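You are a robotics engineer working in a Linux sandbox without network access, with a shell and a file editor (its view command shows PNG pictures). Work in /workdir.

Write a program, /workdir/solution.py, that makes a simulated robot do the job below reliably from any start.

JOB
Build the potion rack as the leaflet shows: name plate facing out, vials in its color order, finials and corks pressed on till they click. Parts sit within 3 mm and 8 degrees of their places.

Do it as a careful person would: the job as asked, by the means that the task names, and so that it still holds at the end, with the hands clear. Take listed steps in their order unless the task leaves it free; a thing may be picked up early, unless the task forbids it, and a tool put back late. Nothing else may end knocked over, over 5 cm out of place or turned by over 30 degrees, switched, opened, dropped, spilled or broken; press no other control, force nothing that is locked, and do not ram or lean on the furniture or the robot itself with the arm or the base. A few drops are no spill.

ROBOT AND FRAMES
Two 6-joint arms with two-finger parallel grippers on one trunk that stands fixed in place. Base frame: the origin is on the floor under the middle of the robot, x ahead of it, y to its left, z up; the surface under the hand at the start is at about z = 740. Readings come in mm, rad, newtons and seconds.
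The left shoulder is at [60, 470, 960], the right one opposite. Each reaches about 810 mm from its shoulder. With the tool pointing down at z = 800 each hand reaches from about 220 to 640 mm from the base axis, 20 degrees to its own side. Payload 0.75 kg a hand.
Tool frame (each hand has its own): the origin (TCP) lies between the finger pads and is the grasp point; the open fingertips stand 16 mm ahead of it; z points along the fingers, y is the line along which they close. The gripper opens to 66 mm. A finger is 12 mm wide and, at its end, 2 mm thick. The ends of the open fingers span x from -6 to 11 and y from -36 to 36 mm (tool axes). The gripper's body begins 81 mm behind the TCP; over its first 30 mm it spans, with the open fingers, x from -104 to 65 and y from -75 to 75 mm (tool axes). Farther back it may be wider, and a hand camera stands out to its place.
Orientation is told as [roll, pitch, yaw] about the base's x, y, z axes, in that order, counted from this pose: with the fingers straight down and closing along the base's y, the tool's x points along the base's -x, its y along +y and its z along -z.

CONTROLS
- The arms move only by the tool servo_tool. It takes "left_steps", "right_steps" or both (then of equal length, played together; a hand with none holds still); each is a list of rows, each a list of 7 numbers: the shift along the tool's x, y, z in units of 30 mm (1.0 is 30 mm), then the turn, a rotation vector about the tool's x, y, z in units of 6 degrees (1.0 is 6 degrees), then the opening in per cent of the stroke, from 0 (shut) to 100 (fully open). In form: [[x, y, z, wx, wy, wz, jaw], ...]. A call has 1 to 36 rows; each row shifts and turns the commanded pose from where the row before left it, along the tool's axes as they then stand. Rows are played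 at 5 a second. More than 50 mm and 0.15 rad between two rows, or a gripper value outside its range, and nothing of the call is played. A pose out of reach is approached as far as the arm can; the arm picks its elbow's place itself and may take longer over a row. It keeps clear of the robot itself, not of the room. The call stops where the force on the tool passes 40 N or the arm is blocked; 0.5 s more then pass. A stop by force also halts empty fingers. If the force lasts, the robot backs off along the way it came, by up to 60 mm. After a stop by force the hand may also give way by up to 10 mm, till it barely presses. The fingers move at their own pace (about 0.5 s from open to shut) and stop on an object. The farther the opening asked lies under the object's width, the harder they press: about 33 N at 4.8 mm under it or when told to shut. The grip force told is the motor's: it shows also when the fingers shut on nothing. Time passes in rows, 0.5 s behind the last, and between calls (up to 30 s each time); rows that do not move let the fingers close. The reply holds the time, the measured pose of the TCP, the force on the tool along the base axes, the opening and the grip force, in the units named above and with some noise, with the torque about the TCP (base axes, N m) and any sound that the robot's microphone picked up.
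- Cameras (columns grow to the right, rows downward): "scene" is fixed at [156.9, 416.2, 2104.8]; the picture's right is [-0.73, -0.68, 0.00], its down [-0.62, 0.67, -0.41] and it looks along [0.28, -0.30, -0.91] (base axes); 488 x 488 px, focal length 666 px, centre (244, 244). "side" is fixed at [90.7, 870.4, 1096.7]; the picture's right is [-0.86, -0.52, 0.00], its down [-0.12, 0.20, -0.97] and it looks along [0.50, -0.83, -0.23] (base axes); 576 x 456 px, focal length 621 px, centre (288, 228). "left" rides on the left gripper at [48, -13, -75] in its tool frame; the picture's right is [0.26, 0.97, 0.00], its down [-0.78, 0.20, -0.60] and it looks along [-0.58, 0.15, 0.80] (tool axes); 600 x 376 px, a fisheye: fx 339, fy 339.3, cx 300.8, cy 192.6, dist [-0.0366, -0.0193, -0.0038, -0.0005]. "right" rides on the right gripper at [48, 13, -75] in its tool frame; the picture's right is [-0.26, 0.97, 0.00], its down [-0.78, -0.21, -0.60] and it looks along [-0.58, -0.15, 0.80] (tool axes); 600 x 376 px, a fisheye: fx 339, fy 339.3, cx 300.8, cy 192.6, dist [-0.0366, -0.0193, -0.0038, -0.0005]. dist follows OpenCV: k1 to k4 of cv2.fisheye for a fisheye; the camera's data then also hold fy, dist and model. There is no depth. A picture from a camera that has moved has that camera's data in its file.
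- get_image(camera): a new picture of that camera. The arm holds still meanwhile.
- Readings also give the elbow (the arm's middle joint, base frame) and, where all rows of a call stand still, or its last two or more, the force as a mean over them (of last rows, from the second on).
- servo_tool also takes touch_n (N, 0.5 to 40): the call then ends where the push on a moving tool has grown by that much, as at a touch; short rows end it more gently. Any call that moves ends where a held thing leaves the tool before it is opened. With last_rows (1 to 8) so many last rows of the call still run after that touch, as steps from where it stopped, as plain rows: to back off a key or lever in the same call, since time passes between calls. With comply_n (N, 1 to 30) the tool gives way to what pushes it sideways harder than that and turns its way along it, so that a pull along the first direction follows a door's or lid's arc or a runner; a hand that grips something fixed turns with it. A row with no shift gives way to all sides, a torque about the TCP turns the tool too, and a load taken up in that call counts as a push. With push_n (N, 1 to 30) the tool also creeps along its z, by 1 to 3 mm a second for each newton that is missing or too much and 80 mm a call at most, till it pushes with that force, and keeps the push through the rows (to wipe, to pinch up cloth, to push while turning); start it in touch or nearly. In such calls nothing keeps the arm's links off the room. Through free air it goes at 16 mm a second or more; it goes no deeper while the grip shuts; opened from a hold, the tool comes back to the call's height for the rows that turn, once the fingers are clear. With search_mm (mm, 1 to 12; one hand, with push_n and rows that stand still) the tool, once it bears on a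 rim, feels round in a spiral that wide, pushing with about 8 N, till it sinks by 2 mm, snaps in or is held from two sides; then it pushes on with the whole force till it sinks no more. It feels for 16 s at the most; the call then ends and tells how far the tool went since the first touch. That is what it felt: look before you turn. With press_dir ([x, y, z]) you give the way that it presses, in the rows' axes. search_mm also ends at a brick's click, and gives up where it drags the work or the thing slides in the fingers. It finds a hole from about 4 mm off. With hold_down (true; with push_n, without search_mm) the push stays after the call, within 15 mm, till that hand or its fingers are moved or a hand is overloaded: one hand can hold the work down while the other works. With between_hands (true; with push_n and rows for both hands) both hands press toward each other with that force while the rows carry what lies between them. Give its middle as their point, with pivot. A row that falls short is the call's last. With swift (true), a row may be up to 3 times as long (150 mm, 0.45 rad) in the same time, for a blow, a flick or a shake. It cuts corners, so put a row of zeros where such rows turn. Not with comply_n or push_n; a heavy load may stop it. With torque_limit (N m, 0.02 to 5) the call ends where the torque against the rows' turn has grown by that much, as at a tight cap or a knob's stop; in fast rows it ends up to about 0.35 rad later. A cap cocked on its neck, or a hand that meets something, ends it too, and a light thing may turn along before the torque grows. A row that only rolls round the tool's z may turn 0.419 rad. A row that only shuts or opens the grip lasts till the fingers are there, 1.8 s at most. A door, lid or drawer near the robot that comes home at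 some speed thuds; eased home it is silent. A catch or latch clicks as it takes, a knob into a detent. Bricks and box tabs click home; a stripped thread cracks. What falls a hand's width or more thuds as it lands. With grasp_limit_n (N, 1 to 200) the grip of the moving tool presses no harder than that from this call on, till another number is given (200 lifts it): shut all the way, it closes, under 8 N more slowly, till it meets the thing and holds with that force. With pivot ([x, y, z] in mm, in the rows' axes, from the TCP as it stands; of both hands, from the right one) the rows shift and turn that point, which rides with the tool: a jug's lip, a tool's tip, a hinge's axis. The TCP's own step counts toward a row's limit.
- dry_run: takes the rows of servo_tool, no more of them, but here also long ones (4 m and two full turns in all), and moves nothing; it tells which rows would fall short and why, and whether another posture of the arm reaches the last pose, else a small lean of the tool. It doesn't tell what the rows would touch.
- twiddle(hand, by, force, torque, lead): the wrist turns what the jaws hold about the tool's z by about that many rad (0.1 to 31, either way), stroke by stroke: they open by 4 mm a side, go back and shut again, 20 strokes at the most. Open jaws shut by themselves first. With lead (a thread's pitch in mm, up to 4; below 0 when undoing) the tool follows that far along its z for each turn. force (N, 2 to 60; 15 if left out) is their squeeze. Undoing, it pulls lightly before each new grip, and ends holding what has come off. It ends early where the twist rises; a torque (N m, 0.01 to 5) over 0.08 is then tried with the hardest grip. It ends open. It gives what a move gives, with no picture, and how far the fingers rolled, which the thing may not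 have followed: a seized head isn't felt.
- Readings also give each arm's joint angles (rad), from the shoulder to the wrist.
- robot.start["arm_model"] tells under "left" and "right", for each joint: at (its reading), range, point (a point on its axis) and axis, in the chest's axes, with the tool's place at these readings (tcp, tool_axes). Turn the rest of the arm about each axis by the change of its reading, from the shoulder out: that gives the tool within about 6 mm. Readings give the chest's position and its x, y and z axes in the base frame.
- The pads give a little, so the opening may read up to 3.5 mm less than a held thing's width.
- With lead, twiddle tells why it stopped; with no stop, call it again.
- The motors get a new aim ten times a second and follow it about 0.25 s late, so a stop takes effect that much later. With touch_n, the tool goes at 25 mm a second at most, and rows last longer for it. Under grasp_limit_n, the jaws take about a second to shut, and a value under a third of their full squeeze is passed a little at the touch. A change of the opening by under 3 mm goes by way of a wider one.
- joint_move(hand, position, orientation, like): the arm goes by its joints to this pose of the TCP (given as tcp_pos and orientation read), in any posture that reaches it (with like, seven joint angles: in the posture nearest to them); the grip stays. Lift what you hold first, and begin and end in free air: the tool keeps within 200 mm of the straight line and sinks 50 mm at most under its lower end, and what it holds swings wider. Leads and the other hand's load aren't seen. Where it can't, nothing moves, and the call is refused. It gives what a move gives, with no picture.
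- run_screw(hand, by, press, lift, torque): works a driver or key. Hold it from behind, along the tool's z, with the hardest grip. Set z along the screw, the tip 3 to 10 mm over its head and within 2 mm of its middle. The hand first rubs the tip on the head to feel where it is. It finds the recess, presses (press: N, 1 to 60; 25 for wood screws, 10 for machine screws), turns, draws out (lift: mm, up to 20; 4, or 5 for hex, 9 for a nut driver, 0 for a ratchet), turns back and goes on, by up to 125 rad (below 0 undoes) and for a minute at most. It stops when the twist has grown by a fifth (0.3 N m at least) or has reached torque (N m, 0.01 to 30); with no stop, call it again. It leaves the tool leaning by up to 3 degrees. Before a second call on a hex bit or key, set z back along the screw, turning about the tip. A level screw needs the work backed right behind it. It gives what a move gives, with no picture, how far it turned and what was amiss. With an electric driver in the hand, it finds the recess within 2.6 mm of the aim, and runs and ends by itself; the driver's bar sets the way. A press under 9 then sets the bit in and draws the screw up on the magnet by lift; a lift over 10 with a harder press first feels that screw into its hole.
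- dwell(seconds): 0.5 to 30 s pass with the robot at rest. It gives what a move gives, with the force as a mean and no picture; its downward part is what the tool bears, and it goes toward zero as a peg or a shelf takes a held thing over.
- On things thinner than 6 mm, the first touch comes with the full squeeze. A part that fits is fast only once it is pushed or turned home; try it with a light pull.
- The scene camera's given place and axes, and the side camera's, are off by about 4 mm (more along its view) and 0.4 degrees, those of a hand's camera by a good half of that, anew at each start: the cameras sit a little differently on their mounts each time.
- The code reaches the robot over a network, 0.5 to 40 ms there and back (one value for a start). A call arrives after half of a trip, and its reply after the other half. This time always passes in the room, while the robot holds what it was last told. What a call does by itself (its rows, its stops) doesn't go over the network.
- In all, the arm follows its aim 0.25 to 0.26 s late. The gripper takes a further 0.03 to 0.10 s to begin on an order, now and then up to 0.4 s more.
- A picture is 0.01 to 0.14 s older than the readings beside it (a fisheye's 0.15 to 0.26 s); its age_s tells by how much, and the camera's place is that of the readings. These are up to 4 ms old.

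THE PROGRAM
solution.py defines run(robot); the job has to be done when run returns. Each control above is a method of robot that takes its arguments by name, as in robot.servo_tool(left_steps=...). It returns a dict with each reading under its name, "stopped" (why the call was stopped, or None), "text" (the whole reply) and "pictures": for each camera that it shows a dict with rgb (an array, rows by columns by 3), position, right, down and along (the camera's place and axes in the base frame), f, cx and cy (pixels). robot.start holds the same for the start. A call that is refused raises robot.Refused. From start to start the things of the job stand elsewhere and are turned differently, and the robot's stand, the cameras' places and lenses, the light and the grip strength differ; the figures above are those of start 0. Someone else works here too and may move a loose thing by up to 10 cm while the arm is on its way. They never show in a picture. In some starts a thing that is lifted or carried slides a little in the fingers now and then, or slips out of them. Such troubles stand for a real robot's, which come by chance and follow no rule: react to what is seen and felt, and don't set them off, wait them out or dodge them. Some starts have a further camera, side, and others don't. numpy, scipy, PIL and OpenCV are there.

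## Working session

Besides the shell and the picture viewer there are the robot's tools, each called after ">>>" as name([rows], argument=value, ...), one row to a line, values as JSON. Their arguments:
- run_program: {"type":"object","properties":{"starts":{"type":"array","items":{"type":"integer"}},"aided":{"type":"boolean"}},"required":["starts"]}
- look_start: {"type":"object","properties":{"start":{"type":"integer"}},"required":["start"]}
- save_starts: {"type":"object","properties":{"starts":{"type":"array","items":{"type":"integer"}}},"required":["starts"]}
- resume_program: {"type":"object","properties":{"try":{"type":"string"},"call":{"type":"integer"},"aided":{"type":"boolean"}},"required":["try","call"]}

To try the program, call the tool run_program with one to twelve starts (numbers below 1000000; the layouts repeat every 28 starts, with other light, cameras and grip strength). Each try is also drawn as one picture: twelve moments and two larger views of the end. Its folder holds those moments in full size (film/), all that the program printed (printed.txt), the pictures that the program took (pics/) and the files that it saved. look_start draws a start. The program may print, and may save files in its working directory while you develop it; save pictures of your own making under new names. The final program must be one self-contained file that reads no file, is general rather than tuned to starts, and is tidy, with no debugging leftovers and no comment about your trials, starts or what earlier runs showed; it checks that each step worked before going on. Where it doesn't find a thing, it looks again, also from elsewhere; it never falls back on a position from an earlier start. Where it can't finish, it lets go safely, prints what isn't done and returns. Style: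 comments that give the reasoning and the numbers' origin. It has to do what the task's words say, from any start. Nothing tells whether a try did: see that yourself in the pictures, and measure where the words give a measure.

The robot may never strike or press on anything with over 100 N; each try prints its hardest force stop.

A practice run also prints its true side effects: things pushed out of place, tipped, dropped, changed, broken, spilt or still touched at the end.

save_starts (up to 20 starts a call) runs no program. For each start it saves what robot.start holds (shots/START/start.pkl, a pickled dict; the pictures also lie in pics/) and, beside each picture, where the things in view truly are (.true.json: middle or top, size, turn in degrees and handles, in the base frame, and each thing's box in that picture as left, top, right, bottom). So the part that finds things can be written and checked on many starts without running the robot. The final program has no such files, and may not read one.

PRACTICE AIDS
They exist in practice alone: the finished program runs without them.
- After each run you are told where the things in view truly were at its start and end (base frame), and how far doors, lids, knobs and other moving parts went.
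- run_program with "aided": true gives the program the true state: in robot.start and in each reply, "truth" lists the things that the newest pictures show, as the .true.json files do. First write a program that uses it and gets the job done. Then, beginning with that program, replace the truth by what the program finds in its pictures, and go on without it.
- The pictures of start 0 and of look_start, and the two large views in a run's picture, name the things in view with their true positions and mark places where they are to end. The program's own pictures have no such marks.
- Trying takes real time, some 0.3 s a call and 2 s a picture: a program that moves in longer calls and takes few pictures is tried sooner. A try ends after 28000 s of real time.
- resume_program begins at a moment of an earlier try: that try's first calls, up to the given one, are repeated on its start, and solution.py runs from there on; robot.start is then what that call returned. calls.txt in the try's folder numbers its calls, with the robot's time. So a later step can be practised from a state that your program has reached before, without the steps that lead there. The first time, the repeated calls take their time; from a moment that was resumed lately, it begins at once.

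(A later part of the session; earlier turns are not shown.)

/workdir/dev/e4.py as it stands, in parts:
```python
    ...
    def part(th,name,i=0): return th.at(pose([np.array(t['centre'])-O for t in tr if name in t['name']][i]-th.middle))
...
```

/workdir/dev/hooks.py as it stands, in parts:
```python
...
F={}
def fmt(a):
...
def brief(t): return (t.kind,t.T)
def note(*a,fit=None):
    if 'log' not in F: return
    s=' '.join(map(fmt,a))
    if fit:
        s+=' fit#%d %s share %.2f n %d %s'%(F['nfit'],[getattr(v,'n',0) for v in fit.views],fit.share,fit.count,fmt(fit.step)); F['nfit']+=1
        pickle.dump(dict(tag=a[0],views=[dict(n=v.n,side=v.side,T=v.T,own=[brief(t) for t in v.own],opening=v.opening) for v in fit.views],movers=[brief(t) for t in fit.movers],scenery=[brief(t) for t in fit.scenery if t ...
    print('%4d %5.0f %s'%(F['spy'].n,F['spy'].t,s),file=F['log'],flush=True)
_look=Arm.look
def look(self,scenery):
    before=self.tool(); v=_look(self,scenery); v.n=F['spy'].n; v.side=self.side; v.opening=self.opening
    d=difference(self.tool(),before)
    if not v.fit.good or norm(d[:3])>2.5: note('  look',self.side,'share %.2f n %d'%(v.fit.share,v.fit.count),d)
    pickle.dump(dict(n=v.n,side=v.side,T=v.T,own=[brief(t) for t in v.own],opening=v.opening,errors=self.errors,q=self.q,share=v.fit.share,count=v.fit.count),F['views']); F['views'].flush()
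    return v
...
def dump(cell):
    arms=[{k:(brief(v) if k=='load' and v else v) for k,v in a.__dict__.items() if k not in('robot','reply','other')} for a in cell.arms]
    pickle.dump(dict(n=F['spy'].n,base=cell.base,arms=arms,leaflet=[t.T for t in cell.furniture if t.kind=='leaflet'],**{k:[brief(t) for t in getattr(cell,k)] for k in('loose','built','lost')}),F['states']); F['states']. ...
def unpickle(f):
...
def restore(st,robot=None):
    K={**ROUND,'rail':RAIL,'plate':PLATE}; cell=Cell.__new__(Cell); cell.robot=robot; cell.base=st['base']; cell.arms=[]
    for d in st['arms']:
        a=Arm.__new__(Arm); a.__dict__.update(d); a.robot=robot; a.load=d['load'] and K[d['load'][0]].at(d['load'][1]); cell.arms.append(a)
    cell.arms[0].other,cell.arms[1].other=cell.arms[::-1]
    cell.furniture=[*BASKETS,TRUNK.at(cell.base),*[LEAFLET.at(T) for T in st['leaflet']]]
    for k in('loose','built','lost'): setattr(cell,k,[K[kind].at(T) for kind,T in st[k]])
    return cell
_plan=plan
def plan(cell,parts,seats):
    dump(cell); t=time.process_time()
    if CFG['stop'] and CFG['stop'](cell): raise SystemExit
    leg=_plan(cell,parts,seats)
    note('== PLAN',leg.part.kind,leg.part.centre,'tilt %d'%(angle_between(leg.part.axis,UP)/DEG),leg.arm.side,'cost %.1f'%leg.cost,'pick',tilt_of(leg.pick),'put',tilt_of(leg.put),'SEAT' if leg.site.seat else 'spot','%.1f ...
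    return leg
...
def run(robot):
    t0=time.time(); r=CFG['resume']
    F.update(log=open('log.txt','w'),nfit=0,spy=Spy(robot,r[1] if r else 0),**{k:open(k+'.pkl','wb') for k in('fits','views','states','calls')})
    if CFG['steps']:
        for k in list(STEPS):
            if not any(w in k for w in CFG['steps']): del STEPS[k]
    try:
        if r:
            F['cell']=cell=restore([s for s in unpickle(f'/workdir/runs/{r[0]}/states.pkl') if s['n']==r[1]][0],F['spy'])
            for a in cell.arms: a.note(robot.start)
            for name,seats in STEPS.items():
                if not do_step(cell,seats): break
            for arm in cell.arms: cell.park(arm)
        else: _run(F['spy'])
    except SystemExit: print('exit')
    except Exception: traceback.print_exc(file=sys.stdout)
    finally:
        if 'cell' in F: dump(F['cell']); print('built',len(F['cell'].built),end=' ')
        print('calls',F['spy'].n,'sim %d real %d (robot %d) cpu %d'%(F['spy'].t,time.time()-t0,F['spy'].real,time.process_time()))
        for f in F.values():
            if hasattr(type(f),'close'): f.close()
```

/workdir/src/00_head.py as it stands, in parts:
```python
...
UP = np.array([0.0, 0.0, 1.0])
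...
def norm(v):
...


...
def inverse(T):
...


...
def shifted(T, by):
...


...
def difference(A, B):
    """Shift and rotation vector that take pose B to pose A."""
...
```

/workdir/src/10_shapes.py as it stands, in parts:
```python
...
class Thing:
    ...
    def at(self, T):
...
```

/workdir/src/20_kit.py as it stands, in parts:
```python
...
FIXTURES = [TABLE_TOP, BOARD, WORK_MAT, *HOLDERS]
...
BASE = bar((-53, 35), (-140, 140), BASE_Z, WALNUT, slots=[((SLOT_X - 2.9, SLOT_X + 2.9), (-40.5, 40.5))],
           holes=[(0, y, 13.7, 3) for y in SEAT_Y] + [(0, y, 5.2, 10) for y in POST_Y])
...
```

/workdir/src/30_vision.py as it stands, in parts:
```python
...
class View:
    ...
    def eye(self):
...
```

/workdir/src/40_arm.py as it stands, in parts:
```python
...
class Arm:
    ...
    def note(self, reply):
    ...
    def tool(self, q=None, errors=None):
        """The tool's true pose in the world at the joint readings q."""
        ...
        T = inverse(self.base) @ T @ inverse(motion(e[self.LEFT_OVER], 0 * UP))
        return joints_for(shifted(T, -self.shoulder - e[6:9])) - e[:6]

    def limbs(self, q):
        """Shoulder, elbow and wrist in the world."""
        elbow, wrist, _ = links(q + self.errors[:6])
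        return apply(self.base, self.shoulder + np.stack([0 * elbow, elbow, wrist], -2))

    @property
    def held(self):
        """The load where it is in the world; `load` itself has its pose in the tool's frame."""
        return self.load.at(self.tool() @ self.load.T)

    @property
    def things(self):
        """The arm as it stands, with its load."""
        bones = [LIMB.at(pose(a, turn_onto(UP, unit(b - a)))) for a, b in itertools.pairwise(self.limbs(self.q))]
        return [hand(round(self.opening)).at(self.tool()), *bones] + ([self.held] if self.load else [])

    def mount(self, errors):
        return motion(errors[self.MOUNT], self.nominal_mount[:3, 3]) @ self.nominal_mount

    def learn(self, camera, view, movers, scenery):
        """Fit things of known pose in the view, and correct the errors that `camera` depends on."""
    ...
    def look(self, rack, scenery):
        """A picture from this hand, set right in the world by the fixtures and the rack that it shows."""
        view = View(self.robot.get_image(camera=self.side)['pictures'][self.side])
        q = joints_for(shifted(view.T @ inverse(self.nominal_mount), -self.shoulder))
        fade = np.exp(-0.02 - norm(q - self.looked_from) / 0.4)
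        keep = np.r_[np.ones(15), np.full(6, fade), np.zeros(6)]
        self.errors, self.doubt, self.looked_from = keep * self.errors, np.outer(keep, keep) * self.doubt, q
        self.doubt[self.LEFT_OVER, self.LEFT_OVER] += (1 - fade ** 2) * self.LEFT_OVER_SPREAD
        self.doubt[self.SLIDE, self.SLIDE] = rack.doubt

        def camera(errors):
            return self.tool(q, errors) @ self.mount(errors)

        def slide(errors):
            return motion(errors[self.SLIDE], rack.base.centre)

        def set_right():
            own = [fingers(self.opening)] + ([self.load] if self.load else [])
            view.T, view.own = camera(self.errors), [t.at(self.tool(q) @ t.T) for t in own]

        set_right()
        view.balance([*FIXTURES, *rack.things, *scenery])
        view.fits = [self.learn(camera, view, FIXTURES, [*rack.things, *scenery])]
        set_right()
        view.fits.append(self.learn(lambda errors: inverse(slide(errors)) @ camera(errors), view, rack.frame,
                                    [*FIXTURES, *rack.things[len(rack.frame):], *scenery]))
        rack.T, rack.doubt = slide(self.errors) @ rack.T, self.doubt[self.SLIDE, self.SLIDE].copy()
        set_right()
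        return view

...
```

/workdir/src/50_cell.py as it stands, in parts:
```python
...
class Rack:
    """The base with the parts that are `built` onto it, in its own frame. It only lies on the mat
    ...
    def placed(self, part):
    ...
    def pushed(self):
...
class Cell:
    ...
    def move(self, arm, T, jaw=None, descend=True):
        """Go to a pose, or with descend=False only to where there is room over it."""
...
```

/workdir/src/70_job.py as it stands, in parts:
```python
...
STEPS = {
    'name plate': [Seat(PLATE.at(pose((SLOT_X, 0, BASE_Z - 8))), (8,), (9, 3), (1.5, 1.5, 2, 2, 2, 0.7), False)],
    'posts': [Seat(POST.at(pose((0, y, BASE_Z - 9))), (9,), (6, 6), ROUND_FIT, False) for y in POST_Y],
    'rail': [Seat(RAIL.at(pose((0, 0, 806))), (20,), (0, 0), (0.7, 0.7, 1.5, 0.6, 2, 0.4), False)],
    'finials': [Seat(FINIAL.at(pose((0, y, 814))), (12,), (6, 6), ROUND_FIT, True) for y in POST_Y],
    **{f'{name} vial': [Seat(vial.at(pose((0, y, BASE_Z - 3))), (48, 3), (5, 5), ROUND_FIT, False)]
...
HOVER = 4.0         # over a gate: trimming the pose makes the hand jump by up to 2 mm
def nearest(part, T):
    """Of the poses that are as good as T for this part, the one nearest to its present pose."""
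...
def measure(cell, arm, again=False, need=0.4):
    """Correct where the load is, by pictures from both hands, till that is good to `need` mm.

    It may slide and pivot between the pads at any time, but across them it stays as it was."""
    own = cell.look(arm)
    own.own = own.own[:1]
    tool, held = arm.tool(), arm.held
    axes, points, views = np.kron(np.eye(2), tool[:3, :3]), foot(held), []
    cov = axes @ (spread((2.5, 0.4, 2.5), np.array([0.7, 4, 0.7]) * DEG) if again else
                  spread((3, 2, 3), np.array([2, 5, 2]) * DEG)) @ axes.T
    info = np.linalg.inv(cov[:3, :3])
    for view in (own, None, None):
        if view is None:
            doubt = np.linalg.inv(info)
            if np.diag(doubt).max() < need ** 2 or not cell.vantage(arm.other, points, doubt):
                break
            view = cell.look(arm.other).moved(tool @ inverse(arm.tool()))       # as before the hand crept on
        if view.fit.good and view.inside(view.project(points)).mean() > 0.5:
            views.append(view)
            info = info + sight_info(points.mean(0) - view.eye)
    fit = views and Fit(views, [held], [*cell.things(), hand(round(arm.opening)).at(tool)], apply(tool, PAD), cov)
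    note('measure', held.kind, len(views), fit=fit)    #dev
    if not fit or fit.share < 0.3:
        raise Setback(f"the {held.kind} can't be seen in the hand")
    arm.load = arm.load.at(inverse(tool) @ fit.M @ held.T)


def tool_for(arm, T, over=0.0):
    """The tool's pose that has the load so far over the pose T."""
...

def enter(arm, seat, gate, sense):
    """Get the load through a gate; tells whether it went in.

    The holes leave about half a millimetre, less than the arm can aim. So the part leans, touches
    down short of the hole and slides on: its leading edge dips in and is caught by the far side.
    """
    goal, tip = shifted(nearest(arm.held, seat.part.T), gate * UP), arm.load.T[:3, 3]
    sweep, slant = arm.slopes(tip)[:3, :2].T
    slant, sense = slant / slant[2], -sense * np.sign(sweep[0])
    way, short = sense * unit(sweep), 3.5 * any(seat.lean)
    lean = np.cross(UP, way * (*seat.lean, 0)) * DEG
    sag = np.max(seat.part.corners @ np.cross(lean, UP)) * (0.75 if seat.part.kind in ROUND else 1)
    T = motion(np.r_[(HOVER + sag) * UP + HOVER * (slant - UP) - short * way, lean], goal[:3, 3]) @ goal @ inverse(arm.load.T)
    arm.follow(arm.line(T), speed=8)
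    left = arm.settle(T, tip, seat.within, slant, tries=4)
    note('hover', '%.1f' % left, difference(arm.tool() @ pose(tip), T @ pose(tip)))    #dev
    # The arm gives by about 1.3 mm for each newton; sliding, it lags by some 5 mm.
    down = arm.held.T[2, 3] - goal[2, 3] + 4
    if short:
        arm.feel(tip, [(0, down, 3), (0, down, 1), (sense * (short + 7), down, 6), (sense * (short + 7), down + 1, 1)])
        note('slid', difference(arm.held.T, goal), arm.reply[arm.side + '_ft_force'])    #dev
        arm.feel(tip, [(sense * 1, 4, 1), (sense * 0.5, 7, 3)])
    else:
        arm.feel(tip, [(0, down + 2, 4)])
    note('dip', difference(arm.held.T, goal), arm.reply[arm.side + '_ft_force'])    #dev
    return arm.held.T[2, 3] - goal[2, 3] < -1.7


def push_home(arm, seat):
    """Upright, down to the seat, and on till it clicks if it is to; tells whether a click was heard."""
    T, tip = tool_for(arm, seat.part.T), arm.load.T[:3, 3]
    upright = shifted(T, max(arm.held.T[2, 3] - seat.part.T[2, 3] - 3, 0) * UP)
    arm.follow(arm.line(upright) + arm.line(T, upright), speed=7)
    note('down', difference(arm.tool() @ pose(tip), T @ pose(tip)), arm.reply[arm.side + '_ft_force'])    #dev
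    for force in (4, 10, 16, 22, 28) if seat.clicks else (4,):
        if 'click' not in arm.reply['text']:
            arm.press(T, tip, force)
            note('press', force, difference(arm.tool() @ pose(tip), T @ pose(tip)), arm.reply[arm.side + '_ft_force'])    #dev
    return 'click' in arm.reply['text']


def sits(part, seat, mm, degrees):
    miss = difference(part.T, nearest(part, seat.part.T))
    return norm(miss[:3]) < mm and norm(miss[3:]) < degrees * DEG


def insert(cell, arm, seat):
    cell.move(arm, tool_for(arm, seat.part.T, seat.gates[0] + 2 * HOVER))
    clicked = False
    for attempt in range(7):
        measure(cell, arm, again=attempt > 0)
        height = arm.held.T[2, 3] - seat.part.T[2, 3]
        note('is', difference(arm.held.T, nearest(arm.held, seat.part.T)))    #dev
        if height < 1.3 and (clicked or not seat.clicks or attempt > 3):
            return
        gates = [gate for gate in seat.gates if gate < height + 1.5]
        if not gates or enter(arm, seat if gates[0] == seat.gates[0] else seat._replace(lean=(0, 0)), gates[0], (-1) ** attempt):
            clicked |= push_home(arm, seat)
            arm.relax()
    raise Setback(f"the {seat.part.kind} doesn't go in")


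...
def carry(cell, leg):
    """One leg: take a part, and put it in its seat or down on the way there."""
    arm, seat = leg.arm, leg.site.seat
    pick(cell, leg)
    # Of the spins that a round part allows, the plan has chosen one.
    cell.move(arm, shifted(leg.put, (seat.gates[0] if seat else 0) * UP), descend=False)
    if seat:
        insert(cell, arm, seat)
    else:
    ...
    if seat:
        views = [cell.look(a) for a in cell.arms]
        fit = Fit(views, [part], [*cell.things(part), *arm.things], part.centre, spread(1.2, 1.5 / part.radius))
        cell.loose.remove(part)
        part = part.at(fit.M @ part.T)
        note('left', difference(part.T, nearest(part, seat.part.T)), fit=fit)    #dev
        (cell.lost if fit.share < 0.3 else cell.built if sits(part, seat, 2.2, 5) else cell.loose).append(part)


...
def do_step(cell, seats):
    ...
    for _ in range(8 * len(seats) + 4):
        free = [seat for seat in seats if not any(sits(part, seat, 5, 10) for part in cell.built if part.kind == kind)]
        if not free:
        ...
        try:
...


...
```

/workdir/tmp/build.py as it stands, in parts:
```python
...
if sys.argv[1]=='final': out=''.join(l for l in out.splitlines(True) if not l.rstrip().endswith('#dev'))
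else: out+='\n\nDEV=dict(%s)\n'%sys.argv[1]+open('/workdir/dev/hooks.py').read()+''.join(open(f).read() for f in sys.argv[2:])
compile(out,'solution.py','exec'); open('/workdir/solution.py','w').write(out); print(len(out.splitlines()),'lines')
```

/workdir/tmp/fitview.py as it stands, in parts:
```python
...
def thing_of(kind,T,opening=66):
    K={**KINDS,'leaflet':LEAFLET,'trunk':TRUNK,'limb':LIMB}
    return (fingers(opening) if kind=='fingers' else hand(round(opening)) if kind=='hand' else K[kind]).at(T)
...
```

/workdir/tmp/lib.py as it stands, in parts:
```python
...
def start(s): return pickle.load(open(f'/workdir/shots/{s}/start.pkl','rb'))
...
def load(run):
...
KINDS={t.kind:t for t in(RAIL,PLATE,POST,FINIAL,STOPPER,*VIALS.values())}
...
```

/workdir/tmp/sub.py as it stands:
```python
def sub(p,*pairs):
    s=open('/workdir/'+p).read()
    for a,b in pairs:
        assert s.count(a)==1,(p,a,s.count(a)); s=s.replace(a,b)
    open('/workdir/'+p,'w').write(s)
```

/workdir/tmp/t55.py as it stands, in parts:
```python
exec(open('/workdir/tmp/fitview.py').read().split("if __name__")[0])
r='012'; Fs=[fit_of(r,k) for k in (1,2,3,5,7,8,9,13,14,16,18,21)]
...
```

```bash
cd /workdir; python3 - <<'E'
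exec(open('tmp/sub.py').read())
sub('src/40_arm.py',
("""        view.fits = [self.learn(camera, view, FIXTURES, [*rack.things, *scenery])]
        set_right()
        view.fits.append(self.learn(lambda errors: inverse(slide(errors)) @ camera(errors), view, rack.frame,
                                    [*FIXTURES, *rack.things[len(rack.frame):], *scenery]))
""","""        board = self.learn(camera, view, FIXTURES, [*rack.things, *scenery])
        set_right()
        frame = self.learn(lambda errors: inverse(slide(errors)) @ camera(errors), view, rack.things[:5],
                           [*FIXTURES, *rack.things[5:], *scenery])      # up to the rail: long, sharp edges
        view.sure = board.good or frame.good
        view.fits = board, frame    #dev
"""))
sub('src/50_cell.py',('''    @property
    def frame(self):
        """The parts up to the rail, whose long edges tell the pose best."""
        return self.things[:5]

''',''))
sub('src/70_job.py',
("view.fit.good and","view.sure and"),
('''def enter(arm, seat, gate, sense):''','''def enter(arm, seat, place, gate, sense):'''),
("shifted(nearest(arm.held, seat.part.T), gate * UP)","shifted(nearest(arm.held, place), gate * UP)"),
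("def push_home(arm, seat):","def push_home(arm, seat, place):"),
("""    T, tip = tool_for(arm, seat.part.T), arm.load.T[:3, 3]
    upright = shifted(T, max(arm.held.T[2, 3] - seat.part.T[2, 3] - 3, 0) * UP)""","""    T, tip = tool_for(arm, place), arm.load.T[:3, 3]
    upright = shifted(T, max(arm.held.T[2, 3] - place[2, 3] - 3, 0) * UP)"""),
('''def sits(part, seat, mm, degrees):
    miss = difference(part.T, nearest(part, seat.part.T))''','''def sits(part, place, mm, degrees):
    miss = difference(part.T, nearest(part, place))'''),
("""    cell.move(arm, tool_for(arm, seat.part.T, seat.gates[0] + 2 * HOVER))""","""    cell.move(arm, tool_for(arm, cell.rack.placed(seat.part).T, seat.gates[0] + 3 * HOVER))"""),
("""        height = arm.held.T[2, 3] - seat.part.T[2, 3]
        note('is', difference(arm.held.T, nearest(arm.held, seat.part.T)))    #dev""","""        place = cell.rack.placed(seat.part).T
        height = arm.held.T[2, 3] - place[2, 3]
        note('is', difference(arm.held.T, nearest(arm.held, place)), 'rack', difference(cell.rack.T, np.eye(4)))    #dev"""),
("""        if not gates or enter(arm, seat if gates[0] == seat.gates[0] else seat._replace(lean=(0, 0)), gates[0], (-1) ** attempt):
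            clicked |= push_home(arm, seat)""","""        cell.rack.pushed()
        if not gates or enter(arm, seat if gates[0] == seat.gates[0] else seat._replace(lean=(0, 0)), place, gates[0], (-1) ** attempt):
            clicked |= push_home(arm, seat, place)"""),
("""        views = [cell.look(a) for a in cell.arms]
""","""        cell.rack.pushed()
        views = [cell.look(a) for a in (arm.other, arm)]
"""),
("""        note('left', difference(part.T, nearest(part, seat.part.T)), fit=fit)    #dev
        (cell.lost if fit.share < 0.3 else cell.built if sits(part, seat, 2.2, 5) else cell.loose).append(part)
""","""        place = cell.rack.placed(seat.part).T
        note('left', difference(part.T, nearest(part, place)), 'rack', difference(cell.rack.T, np.eye(4)), fit=fit)    #dev
        if fit.share > 0.3 and sits(part, place, 2.2, 5):
            cell.rack.built.append(seat.part)
        else:
            (cell.lost if fit.share < 0.3 else cell.loose).append(part)
"""),
("[seat for seat in seats if not any(sits(part, seat, 5, 10) for part in cell.built if part.kind == kind)]","[seat for seat in seats if seat.part not in cell.rack.built]"))
sub('dev/hooks.py',
("""def look(self,scenery):
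    before=self.tool(); v=_look(self,scenery);""","""def look(self,rack,scenery):
    before=self.tool(); R0=rack.T; v=_look(self,rack,scenery); a,b=v.fits;"""),
("""    if not v.fit.good or norm(d[:3])>2.5: note('  look',self.side,'share %.2f n %d'%(v.fit.share,v.fit.count),d)
""","""    if not v.sure or norm(d[:3])>2.5 or norm(rack.T[:3,3]-R0[:3,3])>1 or any(f.count>40 and f.share<.7 for f in v.fits): note('  look',self.side,'board %.2f n %d rack %.2f n %d'%(a.share,a.count,b.share,b.count),d,'slid',rack.T[:3,3]-R0[:3,3])
"""),
("share=v.fit.share,count=v.fit.count)","share=a.share,count=a.count,rshare=b.share,rcount=b.count,rack=rack.T)"),
("**{k:[brief(t) for t in getattr(cell,k)] for k in('loose','built','lost')})","rack=(cell.rack.T,cell.rack.doubt,[brief(t) for t in cell.rack.built]),**{k:[brief(t) for t in getattr(cell,k)] for k in('loose','lost')})"),
("""    for k in('loose','built','lost'): setattr(cell,k,[K[kind].at(T) for kind,T in st[k]])
""","""    for k in('loose','lost'): setattr(cell,k,[K[kind].at(T) for kind,T in st[k]])
    cell.rack=Rack(); cell.rack.T,cell.rack.doubt,b=st['rack']; cell.rack.built=[[s.part for S in ALL_STEPS for s in S if s.part.kind==kind and norm(s.part.T[:3,3]-T[:3,3])<8][0] for kind,T in b]
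"""),
("F={}\n","F={}; ALL_STEPS=list(STEPS.values())\n"),
("len(F['cell'].built)","len(F['cell'].rack.built)"),
("""    print('%4d %5.0f %s'""","""    if a[0] in('is','left','confirm') and F['spy'].truth and F.get('kind'):
        c=F['cell']; p=F['part'](); O=[t for t in F['spy'].start.get('truth',[]) if t['name']=='rack rail']
        if 'O' not in F and O: F['O']=np.array([O[0]['centre'][0]-120,O[0]['centre'][1]-25,0])
        if p is not None and 'O' in F:
            t=min(F['spy'].truth,key=lambda t:norm(np.array(t['centre'])-F['O']-p.centre)); s+=' | est-true %s tilt %d'%(fmt(p.centre-np.array(t['centre'])+F['O']),t['tilt'])
    print('%4d %5.0f %s'"""),
("""    note('== PLAN'""","""    F['kind']=leg.part.kind; F['part']=lambda: leg.arm.held if leg.arm.load else None
    note('== PLAN'"""))
sub('tmp/fitview.py',("K={**KINDS,","K={**KINDS,'bar':BASE,"))
E
sed -i 's/O=\[t for t in F\[.spy.\].start.get(.truth.,\[\]) if t\[.name.\]==.rack rail.\]/O=[t for t in F["spy"].start.get("truth",[]) if t["name"]=="rack rail" and t["centre"][2]==765]/' dev/hooks.py
python3 tmp/build.py "steps=['plate','posts','rail','finial','red','yellow','cork'],stop=lambda c:len(c.rack.built)>=9"
```

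```text
1923 lines
```

>>> run_program(starts=[3,4,6,11], aided=true)

```text
start 3: the program ran to its end; ended at 23 s after 13 calls; force stops 0; side effects: none; picture: runs/013_start3/film.png
truly, at the start (base frame, mm): name plate middle [520.0, -170.0, 771.0], turned -90.0 degrees; rack rail middle [550.0, 60.0, 765.0], turned -90.0 degrees; turned post middle [321.0, 375.0, 773.0], turned 119.0 degrees; turned post middle [604.0, 344.0, 773.0], turned 115.0 degrees; red vial middle [248.0, 118.0, 784.0], turned 34.0 degrees; yellow vial middle [500.0, 172.0, 795.0], turned -18.0 degrees; green vial middle [292.0, 210.0, 795.0], turned 106.0 degrees; blue vial middle [252.0, 58.0, 784.0], turned -18.0 degrees; purple vial middle [563.0, 269.0, 795.0], turned 102.0 degrees; acorn finial middle [282.0, -52.0, 766.0], turned -45.0 degrees; acorn finial middle [625.0, -233.0, 755.0], turned -148.0 degrees; cork stopper middle [584.0, -136.0, 763.0], turned -117.0 degrees; cork stopper middle [575.0, -293.0, 763.0], turned -128.0 degrees; cork stopper middle [269.0, -315.0, 752.0], turned -143.0 degrees; cork stopper middle [280.0, -154.0, 763.0], turned -56.0 degrees; cork stopper middle [400.0, -311.0, 752.0], turned -120.0 degrees
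truly, at the end (base frame, mm): name plate middle [520.0, -170.0, 771.0], turned -90.0 degrees; rack rail middle [550.0, 60.0, 765.0], turned -90.0 degrees; turned post middle [321.0, 375.0, 773.0], turned 119.0 degrees; turned post middle [604.0, 344.0, 773.0], turned 115.0 degrees; red vial middle [248.0, 118.0, 784.0], turned 34.0 degrees; yellow vial middle [500.0, 172.0, 795.0], turned -18.0 degrees; green vial middle [292.0, 210.0, 795.0], turned 106.0 degrees; blue vial middle [252.0, 58.0, 784.0], turned -18.0 degrees; purple vial middle [563.0, 269.0, 795.0], turned 102.0 degrees; acorn finial middle [282.0, -52.0, 766.0], turned -45.0 degrees; acorn finial middle [625.0, -233.0, 755.0], turned -148.0 degrees; cork stopper middle [584.0, -136.0, 763.0], turned -117.0 degrees; cork stopper middle [575.0, -293.0, 763.0], turned -128.0 degrees; cork stopper middle [269.0, -315.0, 752.0], turned -143.0 degrees; cork stopper middle [280.0, -154.0, 763.0], turned -56.0 degrees; cork stopper middle [400.0, -311.0, 752.0], turned -120.0 degrees
Traceback (most recent call last):
  File "solution.py", line 1916, in run
    else: _run(F['spy'])
          ~~~~^^^^^^^^^^
  File "solution.py", line 1816, in run
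    cell.survey()
    ~~~~~~~~~~~^^
  File "solution.py", line 1369, in survey
    self.move(arm, mirrored(arm, *place), FULL_OPENING)
    ~~~~~~~~~^^^^^^^^^^^^^^^^^^^^^^^^^^^^^^^^^^^^^^^^^^
  File "solution.py", line 1315, in move
    raise Setback(f'no way for the {arm.side} hand')
<run_path>.Setback: no way for the left hand
built 0 calls 13 sim 22 real 23 (robot 20) cpu 2

start 4: the program ran to its end; ended at 212 s after 118 calls; force stops 0; side effects: pr post0 is still touched; picture: runs/013_start4/film.png
truly, at the start (base frame, mm): name plate middle [570.0, -170.0, 771.0], turned -90.0 degrees; rack rail middle [600.0, 60.0, 765.0], turned -90.0 degrees; turned post middle [361.0, -24.0, 784.0], turned 49.0 degrees; turned post middle [699.0, 314.0, 773.0], turned 104.0 degrees; red vial middle [541.0, 237.0, 795.0], turned -102.0 degrees; yellow vial middle [415.0, 215.0, 795.0], turned -16.0 degrees; green vial middle [476.0, 206.0, 795.0], turned -70.0 degrees; blue vial middle [311.0, 370.0, 784.0], turned 80.0 degrees; purple vial middle [297.0, 291.0, 784.0], turned -54.0 degrees; acorn finial middle [607.0, -212.0, 766.0], turned 101.0 degrees; acorn finial middle [338.0, -118.0, 766.0], turned 61.0 degrees; cork stopper middle [387.0, -62.0, 763.0], turned -7.0 degrees; cork stopper middle [440.0, -144.0, 763.0], turned 118.0 degrees; cork stopper middle [552.0, -77.0, 763.0], turned 6.0 degrees; cork stopper middle [395.0, -177.0, 763.0], turned 12.0 degrees; cork stopper middle [600.0, -122.0, 763.0], turned 117.0 degrees
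truly, at the end (base frame, mm): name plate middle [441.0, 35.0, 779.0], turned -90.0 degrees; rack rail middle [600.0, 60.0, 765.0], turned -90.0 degrees; turned post middle [487.0, 176.0, 791.0], turned -55.0 degrees; turned post middle [699.0, 314.0, 773.0], turned 104.0 degrees; red vial middle [541.0, 237.0, 795.0], turned -102.0 degrees; yellow vial middle [415.0, 215.0, 795.0], turned -16.0 degrees; green vial middle [476.0, 206.0, 795.0], turned -70.0 degrees; blue vial middle [311.0, 370.0, 784.0], turned 80.0 degrees; purple vial middle [297.0, 291.0, 784.0], turned -54.0 degrees; acorn finial middle [607.0, -212.0, 766.0], turned 101.0 degrees; acorn finial middle [338.0, -118.0, 766.0], turned 61.0 degrees; cork stopper middle [387.0, -62.0, 763.0], turned -7.0 degrees; cork stopper middle [440.0, -144.0, 763.0], turned 118.0 degrees; cork stopper middle [552.0, -77.0, 763.0], turned 6.0 degrees; cork stopper middle [395.0, -177.0, 763.0], turned 12.0 degrees; cork stopper middle [600.0, -122.0, 763.0], turned 117.0 degrees
post: the post can't be seen in the hand
exit
built 1 calls 118 sim 211 real 248 (robot 211) cpu 29

start 6: the program ran to its end; ended at 260 s after 135 calls; force stops 0; side effects: pr post0 is still touched; picture: runs/013_start6/film.png
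truly, at the start (base frame, mm): name plate middle [620.0, -270.0, 771.0], turned -90.0 degrees; rack rail middle [650.0, -40.0, 765.0], turned -90.0 degrees; turned post middle [385.0, 44.0, 784.0], turned 45.0 degrees; turned post middle [344.0, 167.0, 773.0], turned 61.0 degrees; red vial middle [665.0, 153.0, 795.0], turned -33.0 degrees; yellow vial middle [425.0, 82.0, 795.0], turned 177.0 degrees; green vial middle [466.0, 298.0, 784.0], turned 125.0 degrees; blue vial middle [401.0, 188.0, 795.0], turned -70.0 degrees; purple vial middle [436.0, -99.0, 795.0], turned 96.0 degrees; acorn finial middle [527.0, -315.0, 766.0], turned 27.0 degrees; acorn finial middle [670.0, -276.0, 766.0], turned -135.0 degrees; cork stopper middle [338.0, -77.0, 752.0], turned 19.0 degrees; cork stopper middle [336.0, -161.0, 752.0], turned -4.0 degrees; cork stopper middle [749.0, -371.0, 752.0], turned 78.0 degrees; cork stopper middle [557.0, -416.0, 752.0], turned 176.0 degrees; cork stopper middle [584.0, -274.0, 763.0], turned -130.0 degrees
truly, at the end (base frame, mm): name plate middle [493.0, -68.0, 779.0], turned -89.0 degrees; rack rail middle [650.0, -40.0, 765.0], turned -90.0 degrees; turned post middle [523.0, -176.0, 794.0], turned 145.0 degrees; turned post middle [344.0, 167.0, 773.0], turned 61.0 degrees; red vial middle [665.0, 153.0, 795.0], turned -33.0 degrees; yellow vial middle [425.0, 82.0, 795.0], turned 177.0 degrees; green vial middle [466.0, 298.0, 784.0], turned 125.0 degrees; blue vial middle [401.0, 188.0, 795.0], turned -70.0 degrees; purple vial middle [428.0, -252.0, 795.0], turned 47.0 degrees; acorn finial middle [527.0, -315.0, 766.0], turned 27.0 degrees; acorn finial middle [670.0, -276.0, 766.0], turned -135.0 degrees; cork stopper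 middle [338.0, -77.0, 752.0], turned 19.0 degrees; cork stopper middle [336.0, -161.0, 752.0], turned -4.0 degrees; cork stopper middle [749.0, -371.0, 752.0], turned 78.0 degrees; cork stopper middle [557.0, -416.0, 752.0], turned 176.0 degrees; cork stopper middle [584.0, -274.0, 763.0], turned -130.0 degrees
post: the post can't be seen in the hand
exit
built 1 calls 135 sim 259 real 292 (robot 251) cpu 33

start 11: the program ran to its end; ended at 485 s after 294 calls; force stops 0; side effects: pr post1 is still touched; picture: runs/013_start11/film.png
truly, at the start (base frame, mm): name plate middle [570.0, -270.0, 771.0], turned -90.0 degrees; rack rail middle [600.0, -40.0, 765.0], turned -90.0 degrees; turned post middle [359.0, 147.0, 784.0], turned 89.0 degrees; turned post middle [543.0, -51.0, 784.0], turned 95.0 degrees; red vial middle [435.0, 319.0, 784.0], turned 93.0 degrees; yellow vial middle [303.0, -66.0, 784.0], turned 44.0 degrees; green vial middle [434.0, 279.0, 784.0], turned -86.0 degrees; blue vial middle [452.0, 186.0, 795.0], turned -119.0 degrees; purple vial middle [619.0, 167.0, 795.0], turned -118.0 degrees; acorn finial middle [601.0, -270.0, 766.0], turned 110.0 degrees; acorn finial middle [529.0, -274.0, 766.0], turned 28.0 degrees; cork stopper middle [402.0, -171.0, 763.0], turned 80.0 degrees; cork stopper middle [312.0, -204.0, 752.0], turned -43.0 degrees; cork stopper middle [314.0, -372.0, 752.0], turned 178.0 degrees; cork stopper middle [401.0, -235.0, 763.0], turned -155.0 degrees; cork stopper middle [507.0, -455.0, 752.0], turned 41.0 degrees
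truly, at the end (base frame, mm): name plate middle [431.0, -71.0, 779.0], turned -88.0 degrees; rack rail middle [600.0, -40.0, 765.0], turned -90.0 degrees; turned post middle [466.0, 53.0, 791.0], turned 125.0 degrees; turned post middle [477.0, -191.0, 791.0], turned -68.0 degrees; red vial middle [435.0, 319.0, 784.0], turned 93.0 degrees; yellow vial middle [303.0, -66.0, 784.0], turned 44.0 degrees; green vial middle [434.0, 279.0, 784.0], turned -86.0 degrees; blue vial middle [452.0, 186.0, 795.0], turned -119.0 degrees; purple vial middle [619.0, 167.0, 795.0], turned -118.0 degrees; acorn finial middle [601.0, -270.0, 766.0], turned 110.0 degrees; acorn finial middle [529.0, -274.0, 766.0], turned 28.0 degrees; cork stopper middle [402.0, -171.0, 763.0], turned 80.0 degrees; cork stopper middle [312.0, -204.0, 752.0], turned -43.0 degrees; cork stopper middle [314.0, -372.0, 752.0], turned 178.0 degrees; cork stopper middle [401.0, -235.0, 763.0], turned -155.0 degrees; cork stopper middle [507.0, -455.0, 752.0], turned 41.0 degrees
post: the post doesn't go in
exit
built 2 calls 294 sim 484 real 597 (robot 541) cpu 48
```

```bash
cd /workdir; cut -c1-200 runs/013_start4/log.txt; echo; cut -c1-200 runs/013_start6/log.txt
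```

```text
   3     5   look left board 0.83 n 320 rack 1.00 n 225 [3.3 -1.8 -1.2 | 1.3 -4.4 -4.2] slid [-0.2 -0.1 -0.0]
  17    30   look right board 0.85 n 285 rack 1.00 n 216 [-2.4 3.1 2.1 | -1.7 -2.2 0.9] slid [0.0 -0.0 -0.0]
  30    50 == PLAN plate [90.0 -205.0 771.0] tilt 0 right cost 1.2 pick [90.0 -211.2 787.2] h90 t22 put [-39.9 -6.4 794.2] h89 t22 SEAT 0.0s
  32    70   look right board 0.65 n 101 rack 1.00 n 69 [0.2 -0.4 0.0 | -0.2 -0.0 -0.0] slid [-0.0 -0.0 0.0]
  32    70 confirm plate fit#0 [32] share 0.91 n 43 [-0.9 -0.2 -0.0 | 0.0 -0.0 0.0]
  36    75 at [-1.1 -0.9 -0.8 | 0.6 0.5 0.1]
  37    76 gripped 3.80
  42    85   look left board 0.89 n 168 rack 0.96 n 239 [-2.1 1.0 -1.2 | 0.0 0.3 -0.2] slid [0.0 -0.0 -0.0]
  42    85 measure plate 2 fit#1 [40, 42] share 0.72 n 105 [-0.0 -0.3 0.3 | -0.3 0.7 0.3]
  42    85 is [0.2 -1.9 19.4 | -0.5 0.8 0.4] rack [0.1 -0.3 -0.0 | 0.0 0.0 -0.0] | est-true [-0.5 0.0 0.4] tilt 1
  44    88 hover 0.7 [1.1 -0.3 0.5 | -0.0 0.0 -0.2]
  45    91 slid [4.4 -1.9 1.0 | -2.2 -7.3 -0.6] [0.5 -2.3 6.2]
  46    92 dip [4.4 -1.7 0.5 | -1.9 -7.2 -0.4] [-2.0 -3.9 5.5]
  49    94 measure plate 2 fit#2 [47, 49] share 0.86 n 114 [0.4 -0.1 -0.4 | 1.1 0.1 -0.3]
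  49    94 is [4.5 -1.1 8.1 | -0.7 -7.1 -0.8] rack [0.0 -0.3 -0.0 | 0.0 0.0 -0.0] | est-true [-0.5 -0.2 -0.0] tilt 7
  50    97 hover 0.8 [1.3 1.0 0.8 | 0.3 -0.4 0.2]
  51   100 slid [-0.4 0.0 -2.4 | 1.7 7.5 -0.1] [-2.9 -1.1 1.9]
  52   101 dip [-1.1 -0.1 -6.1 | 1.4 7.8 0.1] [-6.0 -6.6 1.6]
  53   104 down [0.1 0.1 0.9 | 0.1 -0.0 0.1] [3.6 3.8 -2.4]
  54   105 press 4 [-0.0 -0.1 0.4 | -0.1 -0.2 0.2] [-0.1 2.1 7.0]
  58   108 measure plate 2 fit#3 [56, 58] share 0.77 n 88 [-0.1 -0.1 0.7 | 0.1 -0.4 0.3]
  58   108 is [0.5 0.0 0.9 | -0.1 -0.9 0.3] rack [0.1 -0.5 -0.0 | 0.0 0.0 -0.1] | est-true [0.4 -1.4 -0.1] tilt 1
  63   115 left [0.3 0.4 0.1 | 0.7 -0.1 0.2] rack [0.2 0.4 -0.0 | 0.0 0.0 -0.1] fit#4 [62, 63] share 0.72 n 33 [0.2 1.0 -0.9 | 0.7 0.8 -0.0]
  63   115 == PLAN post [-118.9 -58.4 784.0] tilt 0 left cost 0.0 pick [-117.0 -56.2 792.0] h-108 t0 put [1.6 119.6 801.0] h141 t0 SEAT 0.3s
  66   125 confirm post fit#5 [66] share 0.50 n 51 [0.9 -0.2 -0.0 | 0.0 0.0 0.0]
  67   128 at [0.7 0.0 0.3 | 0.4 0.4 0.3]
  68   129 gripped 18.30
  73   141 measure post 2 fit#6 [71, 73] share 0.54 n 95 [-0.5 2.9 2.5 | -1.8 -2.2 0.0]
  73   141 is [-1.8 1.5 23.3 | -1.8 -1.6 0.0] rack [0.6 -0.3 -0.0 | -0.0 0.0 0.1] | est-true [0.7 -0.7 1.2] tilt 1
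  76   146 hover 0.8 [0.9 -0.8 0.2 | 0.2 0.4 -2.9]
  77   148 slid [3.1 1.0 1.6 | 5.6 -3.2 -3.3] [-2.4 4.6 8.1]
  78   150 dip [3.1 0.1 1.2 | 5.4 -3.2 -3.3] [1.0 -1.3 12.2]
  81   152 measure post 2 fit#7 [79, 81] share 0.50 n 70 [-0.7 0.4 0.1 | 0.8 0.6 0.2]
  81   152 is [1.1 0.1 10.3 | 6.0 -2.7 -0.0] rack [0.5 0.1 -0.0 | -0.0 0.0 -0.0] | est-true [0.1 -0.3 2.1] tilt 9
  84   157 hover 0.8 [1.0 0.4 0.4 | -0.3 -0.5 -3.1]
  85   160 slid [-1.0 -1.1 -4.3 | -4.8 4.0 -2.7] [-5.9 0.9 1.4]
  86   161 dip [-1.4 -1.1 -8.2 | -4.6 4.2 -2.6] [1.9 -1.7 2.3]
  87   164 down [-0.9 -0.4 0.8 | -0.2 0.2 0.1] [6.4 -6.5 -3.0]
  88   165 press 4 [-1.2 -0.4 0.2 | 0.0 0.1 -0.1] [-4.2 3.1 6.6]
  91   166 measure post 2 fit#8 [90, 91] share 0.51 n 73 [0.0 -0.0 0.3 | 0.7 0.6 -0.0]
  91   166 is [-0.9 -0.4 0.9 | 0.8 0.6 -0.0] rack [0.1 0.6 -0.0 | -0.0 0.0 0.1] | est-true [-0.7 -0.2 1.9] tilt 3
  95   169 left [0.6 0.8 0.5 | 4.7 -2.7 -0.0] rack [-0.1 0.7 -0.0 | -0.0 0.0 0.1] fit#9 [94, 95] share 0.53 n 100 [-0.5 -1.0 -0.6 | 3.9 -3.3 -0.1]
  95   169 == PLAN post [-1.2 120.8 793.4] tilt 5 left cost 0.0 pick [-3.0 117.5 801.1] h60 t5 put [-0.9 119.8 801.0] h-156 t0 SEAT 0.3s
  98   179 confirm post fit#10 [98] share 0.46 n 40 [-0.3 -1.9 0.2 | 3.5 -0.8 0.1]
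  99   182 at [-1.2 -0.1 1.4 | 0.3 -0.0 -0.3]
 100   182 gripped 18.00
 105   192 measure post 2 fit#11 [103, 105] share 0.54 n 87 [-1.7 1.3 1.0 | -4.7 -4.1 0.3]
 105   192 is [0.9 0.5 19.1 | -4.4 -3.9 0.0] rack [-0.2 0.7 -0.0 | -0.0 0.0 0.1] | est-true [-1.8 -1.2 2.9] tilt 9
 106   194 hover 0.8 [0.8 0.2 -0.4 | -0.0 -0.2 0.0]
 107   197 slid [4.6 0.7 3.0 | 5.4 -3.6 -0.0] [3.2 -1.4 12.8]
 108   198 dip [4.8 0.4 3.0 | 5.4 -3.6 -0.2] [-1.5 1.0 14.1]
 109   198 measure post 1 fit#12 [109] share 0.36 n 32 [-0.3 0.3 -0.1 | 2.8 -2.1 -0.4]
 109   198 is [5.4 2.0 12.1 | 8.1 -5.8 -0.0] rack [-0.0 1.1 -0.0 | -0.0 0.0 0.1] | est-true [-2.3 -1.6 2.6] tilt 4
 111   203 hover 0.7 [-0.6 -0.2 0.6 | -0.1 0.5 0.8]
 112   206 slid [-0.5 0.1 0.6 | -5.0 4.8 1.9] [-4.8 1.6 11.0]
 113   207 dip [1.1 5.7 -3.1 | -4.5 4.9 2.2] [-4.3 5.1 11.2]
 114   209 down [3.4 7.6 5.9 | 0.3 0.3 0.2] [-4.0 5.6 13.8]
 115   210 press 4 [3.2 12.5 -4.7 | 1.3 0.8 0.4] [-8.2 11.1 20.6]
 117   211   look left board 0.71 n 5 rack 0.82 n 55 [-0.1 0.2 0.2 | 0.0 0.0 0.0] slid [0.7 -1.7 -0.0]
 118   211 measure post 2 fit#13 [117, 118] share 0.25 n 35 [1.8 4.9 4.7 | 6.1 -1.9 -1.0]
 118   211 !! SETBACK the post can't be seen in the hand

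   3     5   look left board 0.78 n 206 rack 1.00 n 231 [-7.9 -0.5 -0.4 | -2.5 -0.3 1.0] slid [-0.1 0.0 -0.0]
   5     8   look left board 0.72 n 523 rack 0.97 n 269 [1.3 -0.9 -0.5 | 0.0 0.2 0.0] slid [1.7 0.6 -0.0]
   7    11   look left board 0.88 n 550 rack 0.98 n 196 [-5.5 3.1 0.0 | 0.1 -0.0 0.3] slid [-0.7 -0.2 -0.0]
  17    29   look right board 0.88 n 297 rack 0.96 n 169 [-1.5 5.3 3.1 | 1.7 1.9 -3.4] slid [-0.2 -0.0 -0.0]
  30    50 == PLAN purple [-93.0 -32.7 795.0] tilt 0 right cost 0.0 pick [-91.1 -30.4 823.0] h-108 t0 put [-99.0 -186.0 823.0] h0 t0 spot 2.8s
  32    71 confirm purple fit#0 [32] share 0.38 n 24 [-0.5 -0.5 0.0 | -0.0 0.0 0.0]
  33    73 at [-0.3 -0.8 -0.3 | -0.4 -0.2 0.1]
  34    74 gripped 24.60
  39    84   look left board 0.96 n 246 rack 0.97 n 196 [-2.6 0.7 -1.5 | 0.4 -0.0 0.2] slid [0.0 -0.0 -0.0]
  39    84 measure purple 2 fit#1 [37, 39] share 0.80 n 143 [-0.1 -0.3 0.4 | -0.7 0.9 0.0]
  44    91 == PLAN plate [90.0 -205.0 771.0] tilt 0 right cost 0.5 pick [90.0 -204.4 789.5] h90 t14 put [-39.7 0.6 796.5] h89 t15 SEAT 0.0s
  46    96 confirm plate fit#2 [46] share 0.83 n 19 [-0.1 -1.2 -0.0 | -0.0 0.0 -0.5]
  47    98 at [0.8 -0.0 0.3 | -0.0 -0.0 -0.3]
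  48    99 gripped 3.90
  54   112 measure plate 2 fit#3 [52, 54] share 0.65 n 95 [0.3 0.2 -1.7 | -0.6 0.1 -0.2]
  54   112 is [0.4 -1.7 17.7 | -0.8 0.2 0.0] rack [0.3 0.1 -0.0 | 0.0 0.0 -0.0] | est-true [0.8 -0.4 -0.3] tilt 0
  55   114 hover 0.7 [0.3 -0.7 -1.4 | -0.3 -0.0 0.3]
  56   117 slid [2.4 -4.4 -0.6 | -2.8 -6.0 -0.2] [-1.9 -4.8 6.0]
  57   118 dip [2.4 -4.3 -0.7 | -2.7 -6.0 -0.1] [-4.2 -2.9 5.9]
  59   118 measure plate 2 fit#4 [58, 59] share 0.88 n 95 [0.2 0.4 0.4 | 2.7 0.2 0.5]
  59   118 is [2.8 -2.5 7.3 | -0.1 -5.9 0.3] rack [-0.1 0.0 -0.0 | 0.0 0.0 -0.0] | est-true [-0.0 -0.4 -0.8] tilt 6
  60   122 hover 0.5 [0.3 -0.5 1.0 | 0.1 -0.3 0.1]
  61   124 slid [-1.1 1.9 -0.6 | 2.2 6.6 -0.8] [-5.1 -1.6 3.1]
  62   126 dip [-1.1 2.0 -1.0 | 2.2 6.6 -0.5] [2.8 1.3 5.7]
  64   126 measure plate 2 fit#5 [63, 64] share 0.65 n 88 [-0.3 -0.2 -0.2 | -1.9 0.2 -0.1]
  64   126 is [-1.7 0.8 7.2 | 0.3 6.8 -0.7] rack [-0.0 0.1 -0.0 | 0.0 0.0 -0.0] | est-true [0.3 -0.2 -0.9] tilt 7
  65   129 hover 0.6 [-0.6 -1.2 -1.1 | -0.1 0.3 -0.3]
  66   132 slid [2.8 -4.9 -0.4 | -2.9 -6.0 -0.6] [0.1 -2.9 6.2]
  67   133 dip [3.2 -5.1 -0.7 | -2.7 -6.0 -0.3] [-4.1 -4.4 6.5]
  69   133 measure plate 2 fit#6 [68, 69] share 0.89 n 98 [0.1 0.0 0.2 | 2.6 -0.1 0.6]
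  69   133 is [3.5 -3.9 7.2 | -0.0 -6.2 0.2] rack [-0.1 0.2 -0.0 | 0.0 0.0 -0.1] | est-true [0.5 0.4 -0.9] tilt 6
  70   137 hover 0.4 [0.7 0.2 0.2 | 0.1 -0.4 0.0]
  71   140 slid [0.0 -0.3 -2.0 | 2.2 6.7 -0.4] [2.1 3.7 2.0]
  72   141 dip [-0.4 -0.4 -6.2 | 1.7 6.8 -0.0] [-6.1 -4.5 1.4]
  73   143 down [0.1 -0.3 1.0 | -0.1 0.1 -0.0] [8.0 5.8 -2.7]
  74   144 press 4 [0.1 -0.6 -0.2 | -0.1 -0.0 -0.0] [4.0 2.9 8.5]
  77   145 measure plate 2 fit#7 [76, 77] share 0.80 n 76 [-0.1 0.1 -0.0 | -0.2 -0.1 0.1]
  77   145 is [-0.3 -0.5 0.4 | -0.2 -0.1 0.3] rack [-0.1 0.1 -0.0 | 0.0 0.0 -0.1] | est-true [-0.5 -0.3 -0.6] tilt 0
  81   148 left [-0.1 -0.3 0.3 | 0.4 -0.9 0.4] rack [0.1 -0.0 -0.0 | 0.0 0.0 -0.0] fit#8 [80, 81] share 0.80 n 89 [0.1 -0.1 -0.1 | 0.7 -0.8 0.2]
  81   148 == PLAN post [-142.3 109.8 784.0] tilt 0 right cost 0.1 pick [-143.1 105.7 791.5] h79 t7 put [-4.0 -121.2 800.5] h-12 t7 SEAT 0.3s
  85   164 confirm post fit#9 [85] share 0.59 n 43 [-2.4 -1.2 0.0 | -0.0 0.0 0.0]
  86   167 at [-0.4 -0.1 -1.3 | -0.1 -0.1 -0.2]
  87   168 gripped 18.20
  93   186 measure post 2 fit#10 [91, 93] share 0.55 n 78 [-0.0 -0.2 1.2 | 0.4 1.5 0.0]
  93   186 is [-2.7 2.7 21.0 | 0.7 1.7 0.0] rack [0.1 -0.1 -0.0 | 0.0 0.0 -0.0] | est-true [-0.6 1.2 1.9] tilt 1
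  95   190 hover 0.8 [-0.6 -0.3 -1.7 | -0.0 -0.2 -1.4]
  96   192 slid [2.3 -2.3 1.2 | -5.6 -3.7 -1.1] [0.6 -2.2 8.0]
  97   194 dip [2.1 -2.0 1.1 | -5.6 -3.5 -1.0] [-1.1 -0.8 9.0]
  98   194   look right board 0.92 n 60 rack 0.91 n 51 [0.2 -0.5 -0.0 | -0.2 -0.0 -0.1] slid [0.2 -3.4 -0.0]
  98   194 measure post 1 fit#11 [98] share 0.60 n 49 [0.5 0.2 0.8 | 0.3 0.7 -0.1]
  98   194 is [2.1 1.2 10.8 | -5.5 -2.7 0.0] rack [0.2 -3.5 -0.0 | 0.0 0.0 0.1] | est-true [-0.1 0.9 1.6] tilt 8
  99   196 hover 1.0 [-1.1 1.1 0.0 | -0.3 0.1 0.4]
 100   199 slid [-3.5 3.9 -5.4 | 5.0 3.9 0.0] [0.8 3.5 1.4]
 101   200 dip [-4.9 3.1 -8.0 | 4.7 4.2 0.0] [0.7 -0.1 7.1]
 102   203 down [-2.5 3.1 2.2 | 0.1 0.2 0.2] [2.7 2.9 -1.6]
 103   204 press 4 [-1.9 2.8 0.4 | -0.0 0.0 0.0] [-2.9 -0.2 8.1]
 105   205   look right board 0.93 n 25 rack 0.98 n 63 [0.0 -0.1 -0.2 | -0.0 0.0 0.0] slid [-0.6 -1.8 -0.0]
 107   206   look left board 0.96 n 189 rack 0.87 n 228 [0.4 -1.6 0.5 | -0.0 0.1 0.0] slid [0.4 2.3 0.0]
 107   206 measure post 2 fit#12 [105, 107] share 0.55 n 73 [-0.0 0.2 0.2 | 0.8 0.2 0.0]
 107   206 is [-0.7 2.8 1.2 | 0.7 0.3 -0.0] rack [0.0 -3.0 -0.0 | 0.0 0.0 -0.1] | est-true [0.3 0.4 2.2] tilt 1
 112   214 left [2.7 -0.6 1.2 | -3.1 -1.2 0.0] rack [0.0 -3.3 -0.0 | 0.0 0.0 -0.0] fit#13 [111, 112] share 0.57 n 31 [2.7 -1.6 -0.1 | -3.7 -1.5 0.0]
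 112   214 == PLAN post [2.0 -124.1 794.1] tilt 3 right cost 0.0 pick [0.8 -120.9 801.9] h-68 t3 put [2.0 -127.6 801.0] h114 t0 SEAT 0.3s
 114   220   look right board 0.93 n 100 rack 0.91 n 234 [-0.1 -0.8 -0.2 | 0.1 -0.1 0.1] slid [-0.1 1.2 0.0]
 114   220 confirm post fit#14 [114] share 0.42 n 32 [-1.7 -2.3 -0.0 | -0.3 -0.6 0.0]
 115   223 at [0.5 -1.4 -0.6 | -0.2 0.0 -0.8]
 116   224 gripped 18.40
 122   244 measure post 2 fit#15 [120, 122] share 0.45 n 83 [1.0 -2.0 -2.1 | -2.2 -0.0 -0.1]
 122   244 is [2.2 -6.0 15.5 | -2.2 0.0 0.0] rack [-0.2 -1.7 -0.0 | 0.0 0.0 -0.0] | est-true [-1.0 0.5 1.5] tilt 3
 127   250 hover 0.9 [-1.1 -1.1 -0.8 | -0.2 0.1 -2.0]
 128   252 slid [-5.2 4.5 -3.3 | -5.9 -2.3 -0.9] [-5.8 -4.4 5.8]
 129   254 dip [-11.1 10.9 -9.9 | -6.1 -1.7 -0.2] [-2.6 0.9 6.8]
 130   256 down [-7.4 11.9 0.5 | 0.1 0.2 0.9] [4.3 5.6 -0.5]
 131   257 press 4 [-7.2 12.5 -0.4 | 0.7 0.3 1.0] [-3.1 5.6 10.7]
 133   258   look right board 0.99 n 83 rack 1.00 n 32 [-0.1 0.0 -0.2 | 0.0 0.0 -0.0] slid [3.0 -0.6 -0.0]
 134   258 measure post 2 fit#16 [133, 134] share 0.23 n 37 [1.2 -1.1 5.9 | 6.2 5.9 0.4]
 134   258 !! SETBACK the post can't be seen in the hand
```

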